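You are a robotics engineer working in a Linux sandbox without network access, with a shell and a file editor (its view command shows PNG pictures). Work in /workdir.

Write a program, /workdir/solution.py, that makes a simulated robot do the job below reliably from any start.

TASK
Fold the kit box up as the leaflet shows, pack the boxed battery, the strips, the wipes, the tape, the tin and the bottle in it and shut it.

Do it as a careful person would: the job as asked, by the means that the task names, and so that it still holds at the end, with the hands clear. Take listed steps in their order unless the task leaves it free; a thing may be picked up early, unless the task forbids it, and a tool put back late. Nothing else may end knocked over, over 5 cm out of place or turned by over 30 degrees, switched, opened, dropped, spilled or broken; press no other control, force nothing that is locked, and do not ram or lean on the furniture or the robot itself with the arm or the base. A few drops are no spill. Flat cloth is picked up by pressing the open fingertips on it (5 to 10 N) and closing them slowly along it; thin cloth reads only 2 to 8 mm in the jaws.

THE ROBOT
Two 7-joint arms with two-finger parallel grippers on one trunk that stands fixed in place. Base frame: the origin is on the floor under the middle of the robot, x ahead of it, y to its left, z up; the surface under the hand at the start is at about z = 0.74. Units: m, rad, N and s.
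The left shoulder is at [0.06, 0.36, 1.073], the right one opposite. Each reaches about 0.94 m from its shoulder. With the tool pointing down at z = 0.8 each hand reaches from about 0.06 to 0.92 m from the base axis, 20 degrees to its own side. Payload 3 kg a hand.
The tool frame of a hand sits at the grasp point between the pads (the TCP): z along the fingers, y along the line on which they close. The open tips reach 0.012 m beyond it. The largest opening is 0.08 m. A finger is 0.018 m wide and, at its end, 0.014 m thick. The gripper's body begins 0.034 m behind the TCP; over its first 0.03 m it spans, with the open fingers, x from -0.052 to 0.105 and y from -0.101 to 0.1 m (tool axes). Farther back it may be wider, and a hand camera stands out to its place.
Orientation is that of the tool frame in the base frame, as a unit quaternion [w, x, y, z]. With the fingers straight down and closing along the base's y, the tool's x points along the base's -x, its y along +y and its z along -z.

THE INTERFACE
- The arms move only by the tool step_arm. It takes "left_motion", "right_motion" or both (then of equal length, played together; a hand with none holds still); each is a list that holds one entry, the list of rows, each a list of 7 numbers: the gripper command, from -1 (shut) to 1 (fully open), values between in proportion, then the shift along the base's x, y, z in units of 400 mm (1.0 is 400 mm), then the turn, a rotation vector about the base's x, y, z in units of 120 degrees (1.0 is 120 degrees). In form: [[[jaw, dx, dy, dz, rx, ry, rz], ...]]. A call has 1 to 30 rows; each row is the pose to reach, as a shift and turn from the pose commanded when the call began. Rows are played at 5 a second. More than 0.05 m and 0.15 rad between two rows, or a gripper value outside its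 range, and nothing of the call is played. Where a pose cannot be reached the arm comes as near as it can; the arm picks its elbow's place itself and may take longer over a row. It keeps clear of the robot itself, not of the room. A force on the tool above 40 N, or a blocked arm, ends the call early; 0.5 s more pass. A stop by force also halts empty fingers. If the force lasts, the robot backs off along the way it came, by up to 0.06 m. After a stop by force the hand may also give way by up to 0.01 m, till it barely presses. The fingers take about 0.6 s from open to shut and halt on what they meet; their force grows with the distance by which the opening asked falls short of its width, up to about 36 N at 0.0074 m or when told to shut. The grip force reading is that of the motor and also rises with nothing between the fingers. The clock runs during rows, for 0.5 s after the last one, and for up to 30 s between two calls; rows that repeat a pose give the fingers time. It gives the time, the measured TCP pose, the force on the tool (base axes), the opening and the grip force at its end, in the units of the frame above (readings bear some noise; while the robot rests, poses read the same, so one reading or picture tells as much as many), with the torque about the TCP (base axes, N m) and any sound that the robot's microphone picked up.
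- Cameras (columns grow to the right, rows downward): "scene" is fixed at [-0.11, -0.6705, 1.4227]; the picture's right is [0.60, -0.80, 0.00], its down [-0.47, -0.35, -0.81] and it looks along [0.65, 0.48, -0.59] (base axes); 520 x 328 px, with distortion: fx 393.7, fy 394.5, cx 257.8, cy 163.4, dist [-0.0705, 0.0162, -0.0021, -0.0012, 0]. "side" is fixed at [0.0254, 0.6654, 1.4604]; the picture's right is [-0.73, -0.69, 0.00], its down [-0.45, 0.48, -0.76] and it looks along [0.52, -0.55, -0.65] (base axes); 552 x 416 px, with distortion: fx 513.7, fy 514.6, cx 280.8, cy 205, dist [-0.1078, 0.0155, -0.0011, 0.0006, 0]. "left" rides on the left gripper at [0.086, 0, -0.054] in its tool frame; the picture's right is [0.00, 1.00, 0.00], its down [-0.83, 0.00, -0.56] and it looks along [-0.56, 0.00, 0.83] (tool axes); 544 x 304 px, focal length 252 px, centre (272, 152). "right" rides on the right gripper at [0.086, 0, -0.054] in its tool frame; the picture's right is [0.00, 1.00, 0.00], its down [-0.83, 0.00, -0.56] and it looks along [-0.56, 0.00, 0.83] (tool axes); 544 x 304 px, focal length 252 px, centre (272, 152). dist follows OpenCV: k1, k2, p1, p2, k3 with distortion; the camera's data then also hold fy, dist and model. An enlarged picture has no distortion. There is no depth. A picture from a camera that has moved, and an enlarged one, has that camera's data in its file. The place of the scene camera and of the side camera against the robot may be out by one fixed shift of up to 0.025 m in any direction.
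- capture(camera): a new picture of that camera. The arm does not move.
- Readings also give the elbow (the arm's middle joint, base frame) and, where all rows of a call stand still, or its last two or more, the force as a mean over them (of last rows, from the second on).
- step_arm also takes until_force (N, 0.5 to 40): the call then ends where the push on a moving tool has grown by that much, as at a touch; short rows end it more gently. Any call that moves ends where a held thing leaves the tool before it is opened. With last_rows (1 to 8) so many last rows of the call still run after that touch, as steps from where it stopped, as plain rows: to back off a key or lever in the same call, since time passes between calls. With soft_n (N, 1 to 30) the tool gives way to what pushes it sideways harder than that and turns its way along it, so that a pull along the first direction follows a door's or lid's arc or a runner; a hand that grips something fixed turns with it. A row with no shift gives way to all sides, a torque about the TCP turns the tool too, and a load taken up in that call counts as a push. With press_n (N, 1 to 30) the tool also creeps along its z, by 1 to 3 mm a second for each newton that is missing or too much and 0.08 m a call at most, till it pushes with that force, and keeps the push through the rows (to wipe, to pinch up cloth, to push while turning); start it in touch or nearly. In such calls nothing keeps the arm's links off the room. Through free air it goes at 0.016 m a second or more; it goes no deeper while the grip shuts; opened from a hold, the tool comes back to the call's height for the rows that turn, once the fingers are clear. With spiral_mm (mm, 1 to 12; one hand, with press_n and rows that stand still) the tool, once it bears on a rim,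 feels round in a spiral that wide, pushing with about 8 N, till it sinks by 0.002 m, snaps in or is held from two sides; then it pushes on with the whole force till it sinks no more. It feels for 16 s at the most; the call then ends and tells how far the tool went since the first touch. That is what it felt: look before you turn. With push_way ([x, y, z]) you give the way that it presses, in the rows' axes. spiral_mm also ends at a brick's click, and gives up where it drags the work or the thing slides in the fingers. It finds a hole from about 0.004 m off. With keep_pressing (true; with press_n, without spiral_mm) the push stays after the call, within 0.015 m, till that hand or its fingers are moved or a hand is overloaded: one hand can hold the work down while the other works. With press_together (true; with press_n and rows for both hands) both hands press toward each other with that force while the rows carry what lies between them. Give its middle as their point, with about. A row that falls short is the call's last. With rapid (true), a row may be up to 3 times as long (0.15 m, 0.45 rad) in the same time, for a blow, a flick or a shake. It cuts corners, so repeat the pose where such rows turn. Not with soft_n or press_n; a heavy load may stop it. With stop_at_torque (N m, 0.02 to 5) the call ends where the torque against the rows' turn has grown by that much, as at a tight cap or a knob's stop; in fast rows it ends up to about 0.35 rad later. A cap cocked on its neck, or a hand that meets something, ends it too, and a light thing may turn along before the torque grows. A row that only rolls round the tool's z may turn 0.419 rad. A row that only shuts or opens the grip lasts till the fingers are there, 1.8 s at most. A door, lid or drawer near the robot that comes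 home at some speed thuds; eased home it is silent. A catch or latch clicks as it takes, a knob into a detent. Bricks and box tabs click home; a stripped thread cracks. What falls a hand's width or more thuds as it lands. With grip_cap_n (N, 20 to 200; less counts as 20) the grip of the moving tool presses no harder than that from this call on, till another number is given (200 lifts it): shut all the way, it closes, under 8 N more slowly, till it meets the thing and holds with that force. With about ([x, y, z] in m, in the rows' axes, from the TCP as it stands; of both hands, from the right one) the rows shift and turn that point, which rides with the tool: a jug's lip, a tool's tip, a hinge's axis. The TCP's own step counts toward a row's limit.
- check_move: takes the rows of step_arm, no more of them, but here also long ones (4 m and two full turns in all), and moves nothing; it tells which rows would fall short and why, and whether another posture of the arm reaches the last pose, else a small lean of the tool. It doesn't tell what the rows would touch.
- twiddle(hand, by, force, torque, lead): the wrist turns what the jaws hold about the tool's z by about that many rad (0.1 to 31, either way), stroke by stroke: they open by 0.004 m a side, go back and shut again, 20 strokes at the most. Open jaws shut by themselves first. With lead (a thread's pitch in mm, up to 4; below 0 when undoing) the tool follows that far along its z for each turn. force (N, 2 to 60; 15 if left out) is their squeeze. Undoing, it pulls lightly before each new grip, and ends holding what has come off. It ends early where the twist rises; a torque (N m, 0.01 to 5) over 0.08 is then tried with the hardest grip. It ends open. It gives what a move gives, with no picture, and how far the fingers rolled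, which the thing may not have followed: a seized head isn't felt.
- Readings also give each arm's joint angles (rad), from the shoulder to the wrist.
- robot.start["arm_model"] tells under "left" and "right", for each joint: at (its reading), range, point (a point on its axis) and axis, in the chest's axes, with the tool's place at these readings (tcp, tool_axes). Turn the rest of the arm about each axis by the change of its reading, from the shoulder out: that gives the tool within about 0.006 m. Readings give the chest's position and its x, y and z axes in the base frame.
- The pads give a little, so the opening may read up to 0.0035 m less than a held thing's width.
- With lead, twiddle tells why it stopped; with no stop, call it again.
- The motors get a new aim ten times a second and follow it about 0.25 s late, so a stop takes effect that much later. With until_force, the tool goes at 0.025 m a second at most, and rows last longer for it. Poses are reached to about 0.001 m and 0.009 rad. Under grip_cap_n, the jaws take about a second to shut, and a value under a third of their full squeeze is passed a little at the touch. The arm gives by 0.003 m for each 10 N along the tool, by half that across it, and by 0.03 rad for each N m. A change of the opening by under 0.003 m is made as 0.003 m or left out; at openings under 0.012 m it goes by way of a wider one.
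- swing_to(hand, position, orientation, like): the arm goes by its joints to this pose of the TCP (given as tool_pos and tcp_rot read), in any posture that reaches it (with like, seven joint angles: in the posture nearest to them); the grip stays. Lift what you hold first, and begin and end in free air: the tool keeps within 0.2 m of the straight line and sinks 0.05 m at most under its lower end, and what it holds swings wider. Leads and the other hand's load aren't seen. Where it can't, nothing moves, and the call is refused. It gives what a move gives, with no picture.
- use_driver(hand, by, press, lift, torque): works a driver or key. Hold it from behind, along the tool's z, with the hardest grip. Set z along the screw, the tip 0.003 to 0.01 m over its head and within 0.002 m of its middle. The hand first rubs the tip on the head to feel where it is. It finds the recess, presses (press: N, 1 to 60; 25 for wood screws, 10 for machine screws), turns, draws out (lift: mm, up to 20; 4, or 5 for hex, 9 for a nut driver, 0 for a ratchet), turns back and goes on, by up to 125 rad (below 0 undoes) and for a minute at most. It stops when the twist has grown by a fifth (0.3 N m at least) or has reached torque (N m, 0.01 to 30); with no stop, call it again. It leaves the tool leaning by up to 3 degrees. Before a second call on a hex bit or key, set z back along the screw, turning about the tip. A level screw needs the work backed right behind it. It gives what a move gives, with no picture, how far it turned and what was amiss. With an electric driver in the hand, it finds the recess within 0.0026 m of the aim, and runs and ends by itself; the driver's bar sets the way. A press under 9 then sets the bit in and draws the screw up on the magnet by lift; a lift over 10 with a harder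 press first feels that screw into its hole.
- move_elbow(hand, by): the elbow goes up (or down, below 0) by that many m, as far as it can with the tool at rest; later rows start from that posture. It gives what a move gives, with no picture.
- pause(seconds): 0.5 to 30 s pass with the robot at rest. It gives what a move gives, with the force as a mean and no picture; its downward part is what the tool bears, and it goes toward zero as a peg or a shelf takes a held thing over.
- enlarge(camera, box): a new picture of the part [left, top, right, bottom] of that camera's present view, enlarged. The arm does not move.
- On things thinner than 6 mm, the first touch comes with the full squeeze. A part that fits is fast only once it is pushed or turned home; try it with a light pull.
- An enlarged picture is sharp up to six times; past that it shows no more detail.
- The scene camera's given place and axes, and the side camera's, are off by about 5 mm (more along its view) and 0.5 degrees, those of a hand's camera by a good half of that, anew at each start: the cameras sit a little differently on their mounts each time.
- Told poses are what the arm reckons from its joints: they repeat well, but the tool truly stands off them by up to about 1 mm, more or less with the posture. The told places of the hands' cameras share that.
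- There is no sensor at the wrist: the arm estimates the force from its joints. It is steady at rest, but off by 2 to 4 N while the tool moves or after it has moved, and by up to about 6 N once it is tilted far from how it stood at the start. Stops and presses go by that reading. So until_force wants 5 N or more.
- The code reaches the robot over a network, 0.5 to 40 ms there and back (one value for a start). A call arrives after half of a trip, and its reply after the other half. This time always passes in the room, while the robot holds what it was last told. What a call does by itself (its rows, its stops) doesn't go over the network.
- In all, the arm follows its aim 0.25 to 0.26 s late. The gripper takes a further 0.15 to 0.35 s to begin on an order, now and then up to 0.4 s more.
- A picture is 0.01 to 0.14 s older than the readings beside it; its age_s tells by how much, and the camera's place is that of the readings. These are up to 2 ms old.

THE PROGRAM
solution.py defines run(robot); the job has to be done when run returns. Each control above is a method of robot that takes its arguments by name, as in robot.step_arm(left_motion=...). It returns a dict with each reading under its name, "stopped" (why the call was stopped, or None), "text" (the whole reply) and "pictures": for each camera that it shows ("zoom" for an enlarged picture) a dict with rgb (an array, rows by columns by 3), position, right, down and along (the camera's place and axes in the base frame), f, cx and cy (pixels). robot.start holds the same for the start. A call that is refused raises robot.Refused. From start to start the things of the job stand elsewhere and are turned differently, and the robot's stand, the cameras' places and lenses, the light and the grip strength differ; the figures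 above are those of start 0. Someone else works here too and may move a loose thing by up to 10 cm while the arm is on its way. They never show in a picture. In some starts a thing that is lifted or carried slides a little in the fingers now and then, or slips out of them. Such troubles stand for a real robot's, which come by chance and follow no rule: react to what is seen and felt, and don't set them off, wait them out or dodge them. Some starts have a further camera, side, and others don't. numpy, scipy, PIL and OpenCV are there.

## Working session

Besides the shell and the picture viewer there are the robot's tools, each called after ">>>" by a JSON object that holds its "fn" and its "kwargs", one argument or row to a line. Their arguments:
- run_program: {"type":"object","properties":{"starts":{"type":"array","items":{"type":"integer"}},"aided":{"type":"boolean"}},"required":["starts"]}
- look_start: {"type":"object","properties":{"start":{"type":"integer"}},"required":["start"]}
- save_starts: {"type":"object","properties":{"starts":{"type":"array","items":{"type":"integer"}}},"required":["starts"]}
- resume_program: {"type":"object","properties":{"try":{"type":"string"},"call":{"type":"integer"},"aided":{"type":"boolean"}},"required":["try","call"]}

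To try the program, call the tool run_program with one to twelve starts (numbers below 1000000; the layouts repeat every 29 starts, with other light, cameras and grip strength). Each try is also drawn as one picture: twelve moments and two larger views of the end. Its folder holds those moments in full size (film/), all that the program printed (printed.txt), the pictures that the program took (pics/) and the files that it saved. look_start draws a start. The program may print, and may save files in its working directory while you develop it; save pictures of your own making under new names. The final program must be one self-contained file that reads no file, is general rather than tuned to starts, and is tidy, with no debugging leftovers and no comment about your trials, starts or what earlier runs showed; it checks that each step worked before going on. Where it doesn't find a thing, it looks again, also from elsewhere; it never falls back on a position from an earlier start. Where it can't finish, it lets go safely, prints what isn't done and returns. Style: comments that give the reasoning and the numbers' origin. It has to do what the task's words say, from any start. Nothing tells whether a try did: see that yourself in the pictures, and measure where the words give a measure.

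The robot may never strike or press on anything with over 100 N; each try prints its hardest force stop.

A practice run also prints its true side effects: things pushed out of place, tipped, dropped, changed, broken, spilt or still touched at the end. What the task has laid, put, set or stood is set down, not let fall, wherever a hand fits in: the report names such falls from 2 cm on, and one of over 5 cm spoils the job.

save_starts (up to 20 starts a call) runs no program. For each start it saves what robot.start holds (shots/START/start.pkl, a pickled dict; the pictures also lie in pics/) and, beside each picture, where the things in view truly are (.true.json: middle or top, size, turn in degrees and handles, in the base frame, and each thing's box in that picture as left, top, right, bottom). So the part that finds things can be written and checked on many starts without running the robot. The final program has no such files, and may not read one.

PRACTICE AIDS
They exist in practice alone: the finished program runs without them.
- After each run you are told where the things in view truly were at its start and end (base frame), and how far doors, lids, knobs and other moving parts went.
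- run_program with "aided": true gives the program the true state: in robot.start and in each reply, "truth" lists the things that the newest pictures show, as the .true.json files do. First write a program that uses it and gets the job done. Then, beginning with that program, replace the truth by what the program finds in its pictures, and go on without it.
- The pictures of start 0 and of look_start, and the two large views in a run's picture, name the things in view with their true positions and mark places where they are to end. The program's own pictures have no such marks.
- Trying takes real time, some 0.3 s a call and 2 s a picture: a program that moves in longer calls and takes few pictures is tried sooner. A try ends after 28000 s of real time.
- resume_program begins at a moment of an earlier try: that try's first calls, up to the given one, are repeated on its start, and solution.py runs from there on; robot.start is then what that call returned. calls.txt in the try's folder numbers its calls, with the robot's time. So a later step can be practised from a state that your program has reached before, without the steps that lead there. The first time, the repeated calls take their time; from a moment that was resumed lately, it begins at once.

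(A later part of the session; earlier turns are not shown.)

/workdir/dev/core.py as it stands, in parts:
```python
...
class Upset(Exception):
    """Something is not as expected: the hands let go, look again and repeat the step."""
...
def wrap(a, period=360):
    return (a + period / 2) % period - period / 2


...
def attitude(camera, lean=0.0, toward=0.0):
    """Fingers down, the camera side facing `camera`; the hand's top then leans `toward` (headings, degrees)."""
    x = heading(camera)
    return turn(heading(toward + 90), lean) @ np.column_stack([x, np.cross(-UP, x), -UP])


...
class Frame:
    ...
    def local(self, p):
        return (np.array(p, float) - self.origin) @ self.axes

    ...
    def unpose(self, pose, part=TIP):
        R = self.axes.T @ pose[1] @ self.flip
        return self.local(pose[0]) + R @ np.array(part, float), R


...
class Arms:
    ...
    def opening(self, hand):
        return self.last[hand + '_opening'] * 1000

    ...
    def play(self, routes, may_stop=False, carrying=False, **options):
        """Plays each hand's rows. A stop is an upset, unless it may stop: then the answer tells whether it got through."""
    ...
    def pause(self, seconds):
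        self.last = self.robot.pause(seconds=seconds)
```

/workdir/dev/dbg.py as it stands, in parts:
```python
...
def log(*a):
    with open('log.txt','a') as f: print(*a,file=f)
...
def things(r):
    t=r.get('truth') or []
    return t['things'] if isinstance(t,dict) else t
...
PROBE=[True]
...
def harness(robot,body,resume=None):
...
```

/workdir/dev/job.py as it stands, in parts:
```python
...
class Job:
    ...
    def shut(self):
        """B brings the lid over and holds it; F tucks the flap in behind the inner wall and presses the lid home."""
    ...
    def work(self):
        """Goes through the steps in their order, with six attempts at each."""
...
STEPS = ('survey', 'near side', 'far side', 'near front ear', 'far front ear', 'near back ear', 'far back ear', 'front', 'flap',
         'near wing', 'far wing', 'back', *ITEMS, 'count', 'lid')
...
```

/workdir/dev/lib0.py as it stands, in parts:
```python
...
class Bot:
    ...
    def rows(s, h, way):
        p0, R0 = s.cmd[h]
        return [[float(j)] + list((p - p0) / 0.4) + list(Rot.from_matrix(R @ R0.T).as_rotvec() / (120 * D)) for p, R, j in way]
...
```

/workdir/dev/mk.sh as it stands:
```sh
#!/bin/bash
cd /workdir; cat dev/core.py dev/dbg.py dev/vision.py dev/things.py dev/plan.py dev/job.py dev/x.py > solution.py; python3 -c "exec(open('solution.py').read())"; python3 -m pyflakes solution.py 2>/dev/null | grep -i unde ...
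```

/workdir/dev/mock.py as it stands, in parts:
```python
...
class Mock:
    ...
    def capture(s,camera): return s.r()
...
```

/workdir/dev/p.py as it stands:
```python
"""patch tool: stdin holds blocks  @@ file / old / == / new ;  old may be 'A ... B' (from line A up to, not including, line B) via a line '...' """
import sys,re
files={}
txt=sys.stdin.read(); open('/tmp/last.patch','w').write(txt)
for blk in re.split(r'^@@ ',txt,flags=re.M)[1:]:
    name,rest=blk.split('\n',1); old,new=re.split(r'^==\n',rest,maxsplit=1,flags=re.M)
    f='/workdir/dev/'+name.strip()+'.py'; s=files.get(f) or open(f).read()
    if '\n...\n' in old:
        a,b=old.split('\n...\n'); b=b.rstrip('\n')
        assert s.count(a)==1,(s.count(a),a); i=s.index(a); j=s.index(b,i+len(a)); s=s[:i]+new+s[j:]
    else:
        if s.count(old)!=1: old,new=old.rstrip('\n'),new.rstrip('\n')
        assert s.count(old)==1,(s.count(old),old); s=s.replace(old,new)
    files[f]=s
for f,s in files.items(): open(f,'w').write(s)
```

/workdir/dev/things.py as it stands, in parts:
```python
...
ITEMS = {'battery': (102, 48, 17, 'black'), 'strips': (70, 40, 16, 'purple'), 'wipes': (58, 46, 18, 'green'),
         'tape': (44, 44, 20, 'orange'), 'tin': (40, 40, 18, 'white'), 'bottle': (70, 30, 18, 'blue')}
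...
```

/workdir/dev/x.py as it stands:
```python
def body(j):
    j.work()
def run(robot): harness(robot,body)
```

```bash
cd /workdir; for f in runs/0[5-8][0-9]_start*/log.txt; do awk -v f=$(basename $(dirname $f)) '/^====/{step=$2} /UPSET|STOP|thud/{ if (step ~ /battery|strips|wipes|tape|tin|bottle|count/ || $0 ~ /pick|set_down|put_aside|thud/) print f, step, substr($0,1,150)}' $f; done | head -50
```

```text
068_start126 far !!!! UPSET Upset('the tin is not between the fingers') ['make_room', 'put_aside', 'pick']
068_start93 back !!!! UPSET Upset('there is no room to take the bottle') ['make_room', 'put_aside', 'pick']
068_start93 back !!!! UPSET Upset('there is no room to take the bottle') ['make_room', 'put_aside', 'pick']
068_start93 back !!!! UPSET Upset('there is no room to take the bottle') ['make_room', 'put_aside', 'pick']
068_start93 back !!!! UPSET Upset('there is no room to take the bottle') ['make_room', 'put_aside', 'pick']
068_start93 back !!!! UPSET Upset('there is no room to take the bottle') ['make_room', 'put_aside', 'pick']
068_start93 back !!!! UPSET Upset('there is no room to take the bottle') ['make_room', 'put_aside', 'pick']
068_start94 bottle    #476 STOP stopped in row 4 (right hand): the held thing left the tool; the commanded pose is now the measured one
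068_start94 bottle !!!! UPSET Upset('stopped in row 4 (right hand): the held thing left the tool; the commanded pose is now the measured one ['pack', 'set_down', 'travel
074_start302 battery    #340 STOP stopped in row 5 (left hand): the held thing left the tool; the commanded pose is now the measured one
074_start302 battery !!!! UPSET Upset('stopped in row 5 (left hand): the held thing left the tool; the commanded pose is now the measured one' ['pack', 'set_down', 'travel
074_start302 tape    #421 STOP stopped in row 13 (right hand): the held thing left the tool; the commanded pose is now the measured one
074_start302 tape    #421 heard: thud
074_start302 tape !!!! UPSET Upset('stopped in row 13 (right hand): the held thing left the tool; the commanded pose is now the measured on ['pack', 'set_down', 'travel
075_start295 strips !!!! UPSET Upset('the strips is not in its place') ['pack']
075_start301 bottle !!!! UPSET Upset('the bottle is not between the fingers') ['pack', 'pick']
075_start303 tape    #394 STOP stopped in row 2 (right hand): the held thing left the tool; the commanded pose is now the measured one
075_start303 tape !!!! UPSET Upset('stopped in row 2 (right hand): the held thing left the tool; the commanded pose is now the measured one ['pack', 'pick', 'move', 'pl
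075_start325 tape !!!! UPSET Upset('the tape is not in its place') ['pack']
075_start325 tape !!!! UPSET Upset('out of reach') ['inspect', 'stand_back', 'go', 'play']
075_start325 tape !!!! UPSET Upset('there is no room to take the tape') ['make_room', 'put_aside', 'pick']
075_start325 tape !!!! UPSET Upset('there is no room to take the tape') ['make_room', 'put_aside', 'pick']
075_start325 tape !!!! UPSET Upset('there is no room to take the tape') ['make_room', 'put_aside', 'pick']
075_start325 tape !!!! UPSET Upset('there is no room to take the tape') ['make_room', 'put_aside', 'pick']
080_start316 bottle !!!! UPSET Upset('the bottle is not between the fingers') ['pack', 'pick']
080_start354 bottle !!!! UPSET Upset('the bottle is not in its place') ['pack']
```

```bash
cd /workdir
python3 dev/p.py <<'E'
@@ job
attitude(0, 15, 90), 27, hand, (0, -200), R)
==
attitude(0, 15, 90), 24, hand, (0, -200), R)
@@ core
        if abs(joints[2]) > 1.3:
==
        if abs(joints[2]) > 0.7:
E
cat > dev/xd.py <<'E'
def lies(j,name):
    for cam in ('scene','side','left','right'):
        try: j.robot.capture(camera=cam)
        except Exception: continue
        x=[x for x in things(j.robot.reply) if x['name']==('boxed battery' if name=='battery' else name)]
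        if x: return log('  LIES',name,j.box.local(np.array(x[0]['centre'])*1000).round().tolist(),'tilt',x[0]['tilt'],'yaw',round(wrap(x[0]['yaw']-j.box.yaw)))
    log('  LIES',name,'unseen')
def body(j):
    rng=np.random.default_rng(int(j.robot.start['left_tool_pos'][0]*1e4+abs(j.robot.start['right_tool_pos'][1])*1e4))
    todo=set(ITEMS); play=j.arms.play
    def play2(routes,may_stop=False,carrying=False,**o):
        hand=next(iter(routes)); name=j.held.get(hand)
        if carrying and name in todo and name==next(n for n in STEPS if n not in j.done) and len(routes[hand])>8:
            todo.discard(name); rows=routes[hand]; k=int(rng.integers(2,len(rows)-3))
            play({hand:rows[:k]+[(p,R,min(80,j.arms.opening(hand)+12)) for p,R,_ in rows[k:k+4]]},True)
            j.arms.pause(1)
            log('  DROP',name,f'{k}/{len(rows)}',j.box.unpose(rows[k][:2])[0].round().tolist()); lies(j,name)
            raise Upset('forced drop')
        return play(routes,may_stop,carrying,**o)
    j.arms.play=play2; PROBE[0]=False; failed=False
    while len(j.done)<len(STEPS):
        j.work()
        if len(j.done)<len(STEPS):
            name=next(n for n in STEPS if n not in j.done); log('FAILED',name); j.done.append(name)
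            if name not in ITEMS or name=='bottle': break
            lies(j,name); j.done+=[n for n in('count','lid') if n not in j.done]
def run(robot): harness(robot,body)
E
cp dev/xd.py dev/x.py; bash dev/mk.sh
```

```text
06:19:57
```

>>> {"fn": "run_program", "kwargs": {
  "starts": [377,378,380,381,382,383,384,386,388,390,392,395],
  "aided": true
}}

```text
start 377: the program ran to its end; ended at 1265 s after 757 calls; force stops 0; side effects: kit remover was dropped, not set down; kit wipes was dropped, not set down; kit strips was dropped, not set down; strips was let fall 11 cm into its place; wipes was let fall 5 cm into its place; tape was let fall 5 cm into its place; picture: runs/081_start377/film.png
truly, at the start (base frame, m): kit box middle [0.446, -0.032, 0.741], turned -158.0 degrees; boxed battery middle [0.569, 0.376, 0.748], turned -137.0 degrees; kit box inside top [0.446, -0.034, 0.743], turned -158.0 degrees; strips middle [0.537, -0.457, 0.748], turned -13.0 degrees; wipes middle [0.529, 0.225, 0.749], turned -56.0 degrees; tape middle [0.355, -0.427, 0.75], turned -60.0 degrees; tin middle [0.647, 0.205, 0.749], turned 153.0 degrees; bottle middle [0.628, -0.455, 0.749], turned -126.0 degrees; kit box left front ear middle [0.524, 0.124, 0.741], turned to -0.0 degrees (shut 90.0, open 0.0); kit box left side middle [0.568, 0.018, 0.741], turned to 0.0 degrees (shut 90.0, open 0.0); kit box front wall middle [0.403, 0.074, 0.741], turned to -0.0 degrees (shut 90.0, open 0.0); kit box wall top middle [0.392, 0.1, 0.741], turned to -0.0 degrees (shut 90.0, open 0.0); kit box left back ear middle [0.61, -0.088, 0.741], turned to 0.0 degrees (shut 90.0, open 0.0); kit box inner wall middle [0.382, 0.126, 0.741], turned to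 -0.0 degrees (shut 90.0, open 0.0); box leaflet middle [0.778, -0.107, 0.873], turned -89.0 degrees; kit box lid middle [0.53, -0.239, 0.741], turned to 0.0 degrees (shut 90.0, open 0.0)
truly, at the end (base frame, m): kit box middle [0.454, 0.095, 0.741], turned -180.0 degrees; boxed battery middle [0.492, 0.121, 0.751], turned -178.0 degrees; kit box inside top [0.454, 0.093, 0.743], turned -180.0 degrees; strips middle [0.46, 0.043, 0.751], turned 83.0 degrees; wipes middle [0.425, 0.118, 0.763], turned -1.0 degrees; tape middle [0.421, 0.073, 0.753], turned 20.0 degrees; tin middle [0.546, 0.143, 0.779], turned 98.0 degrees; bottle middle [0.453, -0.027, 0.767], turned -97.0 degrees; kit box lid flap middle [0.455, -0.191, 0.851], turned to 73.9 degrees (shut 90.0, open 0.0); kit box right lid wing middle [0.352, -0.113, 0.815], turned to 88.7 degrees (shut 90.0, open 0.0); kit box lid middle [0.455, -0.117, 0.796], turned to 1.2 degrees (shut 90.0, open 0.0); kit box wall top middle [0.453, 0.181, 0.792], turned to 89.9 degrees (shut 90.0, open 0.0); kit box right front ear middle [0.376, 0.18, 0.767], turned to 89.6 degrees (shut 90.0, open 0.0); kit box front wall middle [0.453, 0.184, 0.767], turned to 89.4 degrees (shut 90.0, open 0.0); kit box inner wall middle [0.453, 0.177, 0.767], turned to 89.2 degrees (shut 90.0, open 0.0); kit box right side middle [0.347, 0.094, 0.767], turned to 89.4 degrees (shut 90.0, open 0.0)
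truly, parts that move: kit box left front ear turns from 90 (shut) to 0 (open) degrees: -0 at the start, -26.5 to 148.5 on the way, 89.6 at the end; kit box left side turns from 90 (shut) to 0 (open) degrees: 0 at the start, 0 to 145.8 on the way, 89.4 at the end; kit box front wall turns from 90 (shut) to 0 (open) degrees: -0 at the start, -1.1 to 90.6 on the way, 89.4 at the end; kit box wall top turns from 90 (shut) to 0 (open) degrees: -0 at the start, -0.2 to 97.9 on the way, 89.9 at the end; kit box left back ear turns from 90 (shut) to 0 (open) degrees: 0 at the start, -10.5 to 154.6 on the way, 91.9 at the end; kit box inner wall turns from 90 (shut) to 0 (open) degrees: -0 at the start, -2.8 to 107 on the way, 89.2 at the end; kit box lid turns from 90 (shut) to 0 (open) degrees: 0 at the start, -0.1 to 15 on the way, 1.2 at the end; kit box right lid wing turns from 90 (shut) to 0 (open) degrees: 0 at the start, 0 to 163.7 on the way, 88.7 at the end
Stopped because there is no room to take the strips. Not done: strips, wipes, tape, tin, bottle, count, lid
Stopped because need at least one array to concatenate. Not done: wipes, tape, tin, bottle
Stopped because need at least one array to concatenate. Not done: tape, tin, bottle
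Stopped because need at least one array to concatenate. Not done: tin, bottle
Stopped because need at least one array to concatenate. Not done: bottle

start 378: the program ran to its end; ended at 1094 s after 684 calls; force stops 0; side effects: kit remover was dropped, not set down; kit wipes was dropped, not set down; kit strips was dropped, not set down; kit battery was dropped, not set down; kit screws was dropped, not set down; boxed battery was let fall 6 cm into its place; picture: runs/081_start378/film.png
truly, at the start (base frame, m): kit box middle [0.546, 0.026, 0.741], turned 169.0 degrees; boxed battery middle [0.576, 0.39, 0.748], turned -81.0 degrees; kit box inside top [0.546, 0.024, 0.743], turned 169.0 degrees; strips middle [0.54, -0.396, 0.748], turned -115.0 degrees; wipes middle [0.756, 0.303, 0.749], turned -137.0 degrees; tape middle [0.548, -0.486, 0.75], turned 85.0 degrees; tin middle [0.516, 0.276, 0.749], turned -22.0 degrees; bottle middle [0.672, -0.427, 0.749], turned -97.0 degrees; kit box wall top middle [0.573, 0.166, 0.741], turned to -0.0 degrees (shut 90.0, open 0.0); kit box front wall middle [0.568, 0.138, 0.741], turned to -0.0 degrees (shut 90.0, open 0.0); kit box inner wall middle [0.578, 0.194, 0.741], turned to -0.0 degrees (shut 90.0, open 0.0); kit box right front ear middle [0.439, 0.164, 0.741], turned to -0.0 degrees (shut 90.0, open 0.0); kit box right side middle [0.417, 0.051, 0.741], turned to 0.0 degrees (shut 90.0, open 0.0); kit box left front ear middle [0.697, 0.114, 0.741], turned to -0.0 degrees (shut 90.0, open 0.0); kit box left lid wing middle [0.623, -0.219, 0.741], turned to 0.0 degrees (shut 90.0, open 0.0); kit box left side middle [0.676, 0.001, 0.741], turned to 0.0 degrees (shut 90.0,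 open 0.0)
truly, at the end (base frame, m): kit box middle [0.512, 0.023, 0.741], turned -171.0 degrees; boxed battery middle [0.563, 0.174, 0.748], turned 4.0 degrees; kit box inside top [0.512, 0.021, 0.743], turned -171.0 degrees; strips middle [0.525, -0.03, 0.751], turned -81.0 degrees; wipes middle [0.462, 0.009, 0.752], turned -171.0 degrees; tape middle [0.482, 0.009, 0.771], turned 174.0 degrees; tin middle [0.448, 0.18, 0.749], turned -125.0 degrees; bottle middle [0.56, -0.253, 0.749], turned 103.0 degrees; kit box lid flap middle [0.553, -0.237, 0.884], turned to 73.9 degrees (shut 90.0, open 0.0); kit box right lid wing middle [0.441, -0.183, 0.835], turned to 87.9 degrees (shut 90.0, open 0.0); kit box lid middle [0.543, -0.175, 0.817], turned to -0.5 degrees (shut 90.0, open 0.0); kit box wall top middle [0.498, 0.108, 0.792], turned to 88.8 degrees (shut 90.0, open 0.0); kit box right front ear middle [0.422, 0.096, 0.767], turned to 89.6 degrees (shut 90.0, open 0.0); kit box left lid wing middle [0.641, -0.151, 0.835], turned to 94.1 degrees (shut 90.0, open 0.0); kit box front wall middle [0.498, 0.111, 0.767], turned to 89.4 degrees (shut 90.0, open 0.0); kit box inner wall middle [0.499, 0.104, 0.767], turned to 90.4 degrees (shut 90.0, open 0.0)
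truly, parts that move: kit box wall top turns from 90 (shut) to 0 (open) degrees: -0 at the start, -0.3 to 97.8 on the way, 88.8 at the end; kit box front wall turns from 90 (shut) to 0 (open) degrees: -0 at the start, -0.3 to 90.6 on the way, 89.4 at the end; kit box inner wall turns from 90 (shut) to 0 (open) degrees: -0 at the start, -1.6 to 108.2 on the way, 90.4 at the end; kit box right front ear turns from 90 (shut) to 0 (open) degrees: -0 at the start, -42.5 to 150.1 on the way, 89.6 at the end; kit box right side turns from 90 (shut) to 0 (open) degrees: 0 at the start, 0 to 150.2 on the way, 89.2 at the end; kit box left front ear turns from 90 (shut) to 0 (open) degrees: -0 at the start, -22.3 to 152.2 on the way, 89.6 at the end; kit box left lid wing turns from 90 (shut) to 0 (open) degrees: 0 at the start, 0 to 159.9 on the way, 94.1 at the end; kit box left side turns from 90 (shut) to 0 (open) degrees: 0 at the start, 0 to 144.2 on the way, 89.2 at the end
Stopped because there is no room to take the battery. Not done: battery, strips, wipes, tape, tin, bottle, count, lid
Stopped because need at least one array to concatenate. Not done: strips, wipes, tape, tin, bottle
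Stopped because need at least one array to concatenate. Not done: wipes, tape, tin, bottle
Stopped because need at least one array to concatenate. Not done: tape, tin, bottle
Stopped because need at least one array to concatenate. Not done: tin, bottle
Stopped because need at least one array to concatenate. Not done: bottle

start 380: the program ran to its end; ended at 1112 s after 701 calls; force stops 0; side effects: kit remover was dropped, not set down; kit strips was dropped, not set down; kit wipes was dropped, not set down; kit screws was dropped, not set down; strips was let fall 15 cm into its place; wipes was let fall 6 cm into its place; picture: runs/081_start380/film.png
truly, at the start (base frame, m): kit box middle [0.602, 0.13, 0.741], turned 147.0 degrees; boxed battery middle [0.601, 0.416, 0.748], turned -96.0 degrees; kit box inside top [0.601, 0.128, 0.743], turned 147.0 degrees; strips middle [0.735, -0.381, 0.748], turned 11.0 degrees; wipes middle [0.689, 0.503, 0.749], turned -4.0 degrees; tape middle [0.646, -0.268, 0.75], turned 79.0 degrees; tin middle [0.724, 0.371, 0.749], turned 97.0 degrees; bottle middle [0.787, -0.268, 0.749], turned -139.0 degrees; kit box left lid wing middle [0.582, -0.127, 0.741], turned to 0.0 degrees (shut 90.0, open 0.0); kit box left back ear middle [0.651, -0.037, 0.741], turned to 0.0 degrees (shut 90.0, open 0.0); kit box right front ear middle [0.554, 0.298, 0.741], turned to -0.0 degrees (shut 90.0, open 0.0); kit box lid middle [0.482, -0.058, 0.741], turned to -0.0 degrees (shut 90.0, open 0.0); kit box left side middle [0.713, 0.059, 0.741], turned to 0.0 degrees (shut 90.0, open 0.0); kit box right side middle [0.491, 0.201, 0.741], turned to 0.0 degrees (shut 90.0, open 0.0); kit box back wall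 middle [0.541, 0.034, 0.741], turned to -0.0 degrees (shut 90.0, open 0.0); kit box lid flap middle [0.425, -0.146, 0.741], turned to 0.0 degrees (shut 90.0, open 0.0)
truly, at the end (base frame, m): kit box middle [0.546, 0.11, 0.741], turned -179.0 degrees; boxed battery middle [0.585, 0.136, 0.751], turned -178.0 degrees; kit box inside top [0.546, 0.109, 0.743], turned -179.0 degrees; strips middle [0.544, -0.012, 0.753], turned 55.0 degrees; wipes middle [0.565, 0.244, 0.749], turned -1.0 degrees; tape middle [0.646, -0.267, 0.75], turned 76.0 degrees; tin middle [0.508, 0.073, 0.752], turned 14.0 degrees; bottle middle [0.574, -0.116, 0.753], turned 76.0 degrees; kit box wall top middle [0.544, 0.196, 0.791], turned to 90.6 degrees (shut 90.0, open 0.0); kit box right front ear middle [0.467, 0.195, 0.767], turned to 89.6 degrees (shut 90.0, open 0.0); kit box right lid wing middle [0.446, -0.118, 0.762], turned to 89.0 degrees (shut 90.0, open 0.0); kit box front wall middle [0.544, 0.2, 0.767], turned to 89.4 degrees (shut 90.0, open 0.0); kit box inner wall middle [0.545, 0.193, 0.767], turned to 88.6 degrees (shut 90.0, open 0.0); kit box right side middle [0.439, 0.109, 0.767], turned to 89.4 degrees (shut 90.0, open 0.0); kit box lid flap middle [0.549, -0.203, 0.761], turned to 73.7 degrees (shut 90.0, open 0.0); kit box right back ear middle [0.468, 0.026, 0.767], turned to 94.5 degrees (shut 90.0, open 0.0)
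truly, parts that move: kit box left lid wing turns from 90 (shut) to 0 (open) degrees: 0 at the start, -0.1 to 160.7 on the way, 94.7 at the end; kit box left back ear turns from 90 (shut) to 0 (open) degrees: 0 at the start, -6.4 to 157.7 on the way, 93.8 at the end; kit box right front ear turns from 90 (shut) to 0 (open) degrees: -0 at the start, -40 to 151.6 on the way, 89.6 at the end; kit box lid turns from 90 (shut) to 0 (open) degrees: -0 at the start, -3.5 to 14.8 on the way, -3.5 at the end; kit box left side turns from 90 (shut) to 0 (open) degrees: 0 at the start, 0 to 143.3 on the way, 89.4 at the end; kit box right side turns from 90 (shut) to 0 (open) degrees: 0 at the start, 0 to 149.6 on the way, 89.4 at the end; kit box back wall turns from 90 (shut) to 0 (open) degrees: -0 at the start, -0.7 to 36.2 on the way, 2.7 at the end; kit box lid flap turns from 90 (shut) to 0 (open) degrees: 0 at the start, 0 to 127.1 on the way, 73.7 at the end
Stopped because there is no room to take the strips. Not done: strips, wipes, tape, tin, bottle, count, lid
Stopped because need at least one array to concatenate. Not done: wipes, tape, tin, bottle
Stopped because need at least one array to concatenate. Not done: tape, tin, bottle
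Stopped because need at least one array to concatenate. Not done: tin, bottle
Stopped because the box is not seen as it should be. Not done: bottle

start 381: the program ran to its end; ended at 1309 s after 793 calls; force stops 0; side effects: kit wipes was dropped, not set down; kit battery was dropped, not set down; kit tape was dropped, not set down; kit screws was dropped, not set down; boxed battery was let fall 6 cm into its place; wipes was let fall 12 cm into its place; picture: runs/081_start381/film.png
truly, at the start (base frame, m): kit box middle [0.655, 0.051, 0.741], turned 32.0 degrees; boxed battery middle [0.612, 0.437, 0.748], turned -43.0 degrees; kit box inside top [0.654, 0.052, 0.743], turned 32.0 degrees; strips middle [0.799, -0.278, 0.748], turned -91.0 degrees; wipes middle [0.73, 0.357, 0.749], turned -114.0 degrees; tape middle [0.611, -0.301, 0.75], turned 176.0 degrees; tin middle [0.819, 0.348, 0.749], turned -170.0 degrees; bottle middle [0.569, -0.4, 0.749], turned 76.0 degrees; kit box lid middle [0.538, 0.241, 0.741], turned to -0.0 degrees (shut 90.0, open 0.0); kit box left lid wing middle [0.433, 0.181, 0.741], turned to 0.0 degrees (shut 90.0, open 0.0); kit box lid flap middle [0.484, 0.33, 0.741], turned to 0.0 degrees (shut 90.0, open 0.0); kit box left front ear middle [0.603, -0.116, 0.741], turned to -0.0 degrees (shut 90.0, open 0.0); kit box back wall middle [0.595, 0.148, 0.741], turned to -0.0 degrees (shut 90.0, open 0.0); kit box left back ear middle [0.483, 0.079, 0.741], turned to 0.0 degrees (shut 90.0, open 0.0); kit box left side middle [0.543, -0.018, 0.741], turned to 0.0 degrees (shut 90.0, open 0.0); kit box right lid wing middle [0.64, 0.308, 0.741], turned to 0.0 degrees (shut 90.0, open 0.0)
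truly, at the end (base frame, m): kit box middle [0.608, -0.021, 0.741], turned 2.0 degrees; boxed battery middle [0.639, 0.016, 0.751], turned 100.0 degrees; kit box inside top [0.608, -0.019, 0.743], turned 2.0 degrees; strips middle [0.629, -0.009, 0.768], turned 94.0 degrees; wipes middle [0.59, 0.05, 0.762], turned -167.0 degrees; tape middle [0.568, -0.061, 0.753], turned 107.0 degrees; tin middle [0.546, 0.028, 0.76], turned 98.0 degrees; bottle middle [0.579, -0.35, 0.749], turned 78.0 degrees; kit box lid flap middle [0.599, 0.257, 0.863], turned to 74.2 degrees (shut 90.0, open 0.0); kit box left lid wing middle [0.498, 0.178, 0.821], turned to 86.4 degrees (shut 90.0, open 0.0); kit box lid middle [0.601, 0.188, 0.803], turned to 3.0 degrees (shut 90.0, open 0.0); kit box wall top middle [0.611, -0.107, 0.791], turned to 90.6 degrees (shut 90.0, open 0.0); kit box left front ear middle [0.533, -0.109, 0.767], turned to 89.6 degrees (shut 90.0, open 0.0); kit box front wall middle [0.611, -0.11, 0.767], turned to 89.4 degrees (shut 90.0, open 0.0); kit box inner wall middle [0.61, -0.103, 0.767], turned to 88.6 degrees (shut 90.0, open 0.0); kit box left side middle [0.501, -0.024, 0.767], turned to 89.5 degrees (shut 90.0, open 0.0)
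truly, parts that move: kit box lid turns from 90 (shut) to 0 (open) degrees: -0 at the start, -0.2 to 16.8 on the way, 3 at the end; kit box left lid wing turns from 90 (shut) to 0 (open) degrees: 0 at the start, -0.1 to 163.3 on the way, 86.4 at the end; kit box lid flap turns from 90 (shut) to 0 (open) degrees: 0 at the start, 0 to 127.7 on the way, 74.2 at the end; kit box left front ear turns from 90 (shut) to 0 (open) degrees: -0 at the start, -36.7 to 152.5 on the way, 89.6 at the end; kit box back wall turns from 90 (shut) to 0 (open) degrees: -0 at the start, -0.6 to 36.5 on the way, 25.3 at the end; kit box left back ear turns from 90 (shut) to 0 (open) degrees: 0 at the start, -16.7 to 159.7 on the way, 95.2 at the end; kit box left side turns from 90 (shut) to 0 (open) degrees: 0 at the start, 0 to 148.8 on the way, 89.5 at the end; kit box right lid wing turns from 90 (shut) to 0 (open) degrees: 0 at the start, -0.1 to 158.1 on the way, 92.7 at the end
Stopped because a finger met something beside the wipes. Not done: wipes, tape, tin, bottle, count, lid
Stopped because need at least one array to concatenate. Not done: tape, tin, bottle
Stopped because need at least one array to concatenate. Not done: tin, bottle
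Stopped because need at least one array to concatenate. Not done: bottle

start 382: the program ran to its end; ended at 1422 s after 859 calls; force stops 1, the hardest at 40 N; side effects: kit battery was dropped, not set down; kit screws was dropped, not set down; kit remover was dropped, not set down; boxed battery was let fall 5 cm into its place; tin was let fall 6 cm into its place; bottle was let fall 13 cm into its place; picture: runs/081_start382/film.png
truly, at the start (base frame, m): kit box middle [0.491, -0.049, 0.741], turned 163.0 degrees; boxed battery middle [0.349, 0.221, 0.748], turned -80.0 degrees; kit box inside top [0.491, -0.05, 0.743], turned 163.0 degrees; strips middle [0.409, -0.486, 0.748], turned 70.0 degrees; wipes middle [0.472, 0.288, 0.749], turned 24.0 degrees; tape middle [0.438, -0.6, 0.75], turned 175.0 degrees; tin middle [0.61, 0.296, 0.749], turned 35.0 degrees; bottle middle [0.598, -0.411, 0.749], turned 167.0 degrees; kit box left lid wing middle [0.541, -0.301, 0.741], turned to 0.0 degrees (shut 90.0, open 0.0); kit box lid flap middle [0.396, -0.362, 0.741], turned to 0.0 degrees (shut 90.0, open 0.0); kit box lid middle [0.426, -0.262, 0.741], turned to 0.0 degrees (shut 90.0, open 0.0); kit box left back ear middle [0.584, -0.196, 0.741], turned to 0.0 degrees (shut 90.0, open 0.0); kit box back wall middle [0.458, -0.158, 0.741], turned to -0.0 degrees (shut 90.0, open 0.0); kit box right lid wing middle [0.309, -0.23, 0.741], turned to 0.0 degrees (shut 90.0, open 0.0); kit box right front ear middle [0.399, 0.1, 0.741], turned to -0.0 degrees (shut 90.0, open 0.0); kit box right side middle [0.366, -0.01, 0.741], turned to 0.0 degrees (shut 90.0, open 0.0)
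truly, at the end (base frame, m): kit box middle [0.466, -0.023, 0.741], turned -175.0 degrees; boxed battery middle [0.466, -0.01, 0.751], turned -7.0 degrees; kit box inside top [0.466, -0.025, 0.743], turned -175.0 degrees; strips middle [0.473, -0.065, 0.76], turned -87.0 degrees; wipes middle [0.418, -0.044, 0.762], turned -8.0 degrees; tape middle [0.405, 0.019, 0.763], turned -97.0 degrees; tin middle [0.535, 0.124, 0.749], turned 75.0 degrees; bottle middle [0.541, -0.365, 0.749], turned -175.0 degrees; kit box lid flap middle [0.489, -0.313, 0.841], turned to 73.2 degrees (shut 90.0, open 0.0); kit box right lid wing middle [0.38, -0.241, 0.809], turned to 86.4 degrees (shut 90.0, open 0.0); kit box wall top middle [0.459, 0.063, 0.792], turned to 89.4 degrees (shut 90.0, open 0.0); kit box lid middle [0.483, -0.237, 0.79], turned to 1.0 degrees (shut 90.0, open 0.0); kit box right front ear middle [0.382, 0.056, 0.767], turned to 89.6 degrees (shut 90.0, open 0.0); kit box front wall middle [0.459, 0.066, 0.767], turned to 89.4 degrees (shut 90.0, open 0.0); kit box inner wall middle [0.46, 0.059, 0.767], turned to 89.8 degrees (shut 90.0, open 0.0); kit box right side middle [0.36, -0.032, 0.767], turned to 89.2 degrees (shut 90.0, open 0.0)
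truly, parts that move: kit box left lid wing turns from 90 (shut) to 0 (open) degrees: 0 at the start, -0.1 to 159.8 on the way, 94.1 at the end; kit box lid flap turns from 90 (shut) to 0 (open) degrees: 0 at the start, 0 to 125.9 on the way, 73.2 at the end; kit box lid turns from 90 (shut) to 0 (open) degrees: 0 at the start, -0.2 to 15.4 on the way, 1 at the end; kit box left back ear turns from 90 (shut) to 0 (open) degrees: 0 at the start, -8.6 to 156.9 on the way, 93.3 at the end; kit box back wall turns from 90 (shut) to 0 (open) degrees: -0 at the start, -0.4 to 35.9 on the way, 20.6 at the end; kit box right lid wing turns from 90 (shut) to 0 (open) degrees: 0 at the start, 0 to 162.8 on the way, 86.4 at the end; kit box right front ear turns from 90 (shut) to 0 (open) degrees: -0 at the start, -44.5 to 150.5 on the way, 89.6 at the end; kit box right side turns from 90 (shut) to 0 (open) degrees: 0 at the start, 0 to 150.8 on the way, 89.2 at the end
Stopped because the box has moved. Not done: tin, bottle, count, lid
Stopped because need at least one array to concatenate. Not done: bottle

start 383: the program ran to its end; ended at 1232 s after 732 calls; force stops 0; side effects: none; picture: runs/081_start383/film.png
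truly, at the start (base frame, m): kit box middle [0.384, 0.058, 0.741], turned -173.0 degrees; boxed battery middle [0.395, 0.381, 0.748], turned 59.0 degrees; kit box inside top [0.385, 0.056, 0.743], turned -173.0 degrees; strips middle [0.531, -0.32, 0.748], turned -177.0 degrees; wipes middle [0.555, 0.391, 0.749], turned -144.0 degrees; tape middle [0.284, -0.386, 0.75], turned -44.0 degrees; tin middle [0.615, 0.3, 0.749], turned -176.0 degrees; bottle middle [0.575, -0.405, 0.749], turned -44.0 degrees; kit box left front ear middle [0.502, 0.187, 0.741], turned to -0.0 degrees (shut 90.0, open 0.0); kit box left lid wing middle [0.531, -0.153, 0.741], turned to 0.0 degrees (shut 90.0, open 0.0); kit box wall top middle [0.368, 0.2, 0.741], turned to -0.0 degrees (shut 90.0, open 0.0); kit box lid middle [0.41, -0.164, 0.741], turned to 0.0 degrees (shut 90.0, open 0.0); kit box inner wall middle [0.365, 0.227, 0.741], turned to -0.0 degrees (shut 90.0, open 0.0); kit box front wall middle [0.371, 0.172, 0.741], turned to -0.0 degrees (shut 90.0, open 0.0); kit box left back ear middle [0.528, -0.04, 0.741], turned to 0.0 degrees (shut 90.0, open 0.0); box leaflet middle [0.721, -0.103, 0.873], turned -97.0 degrees
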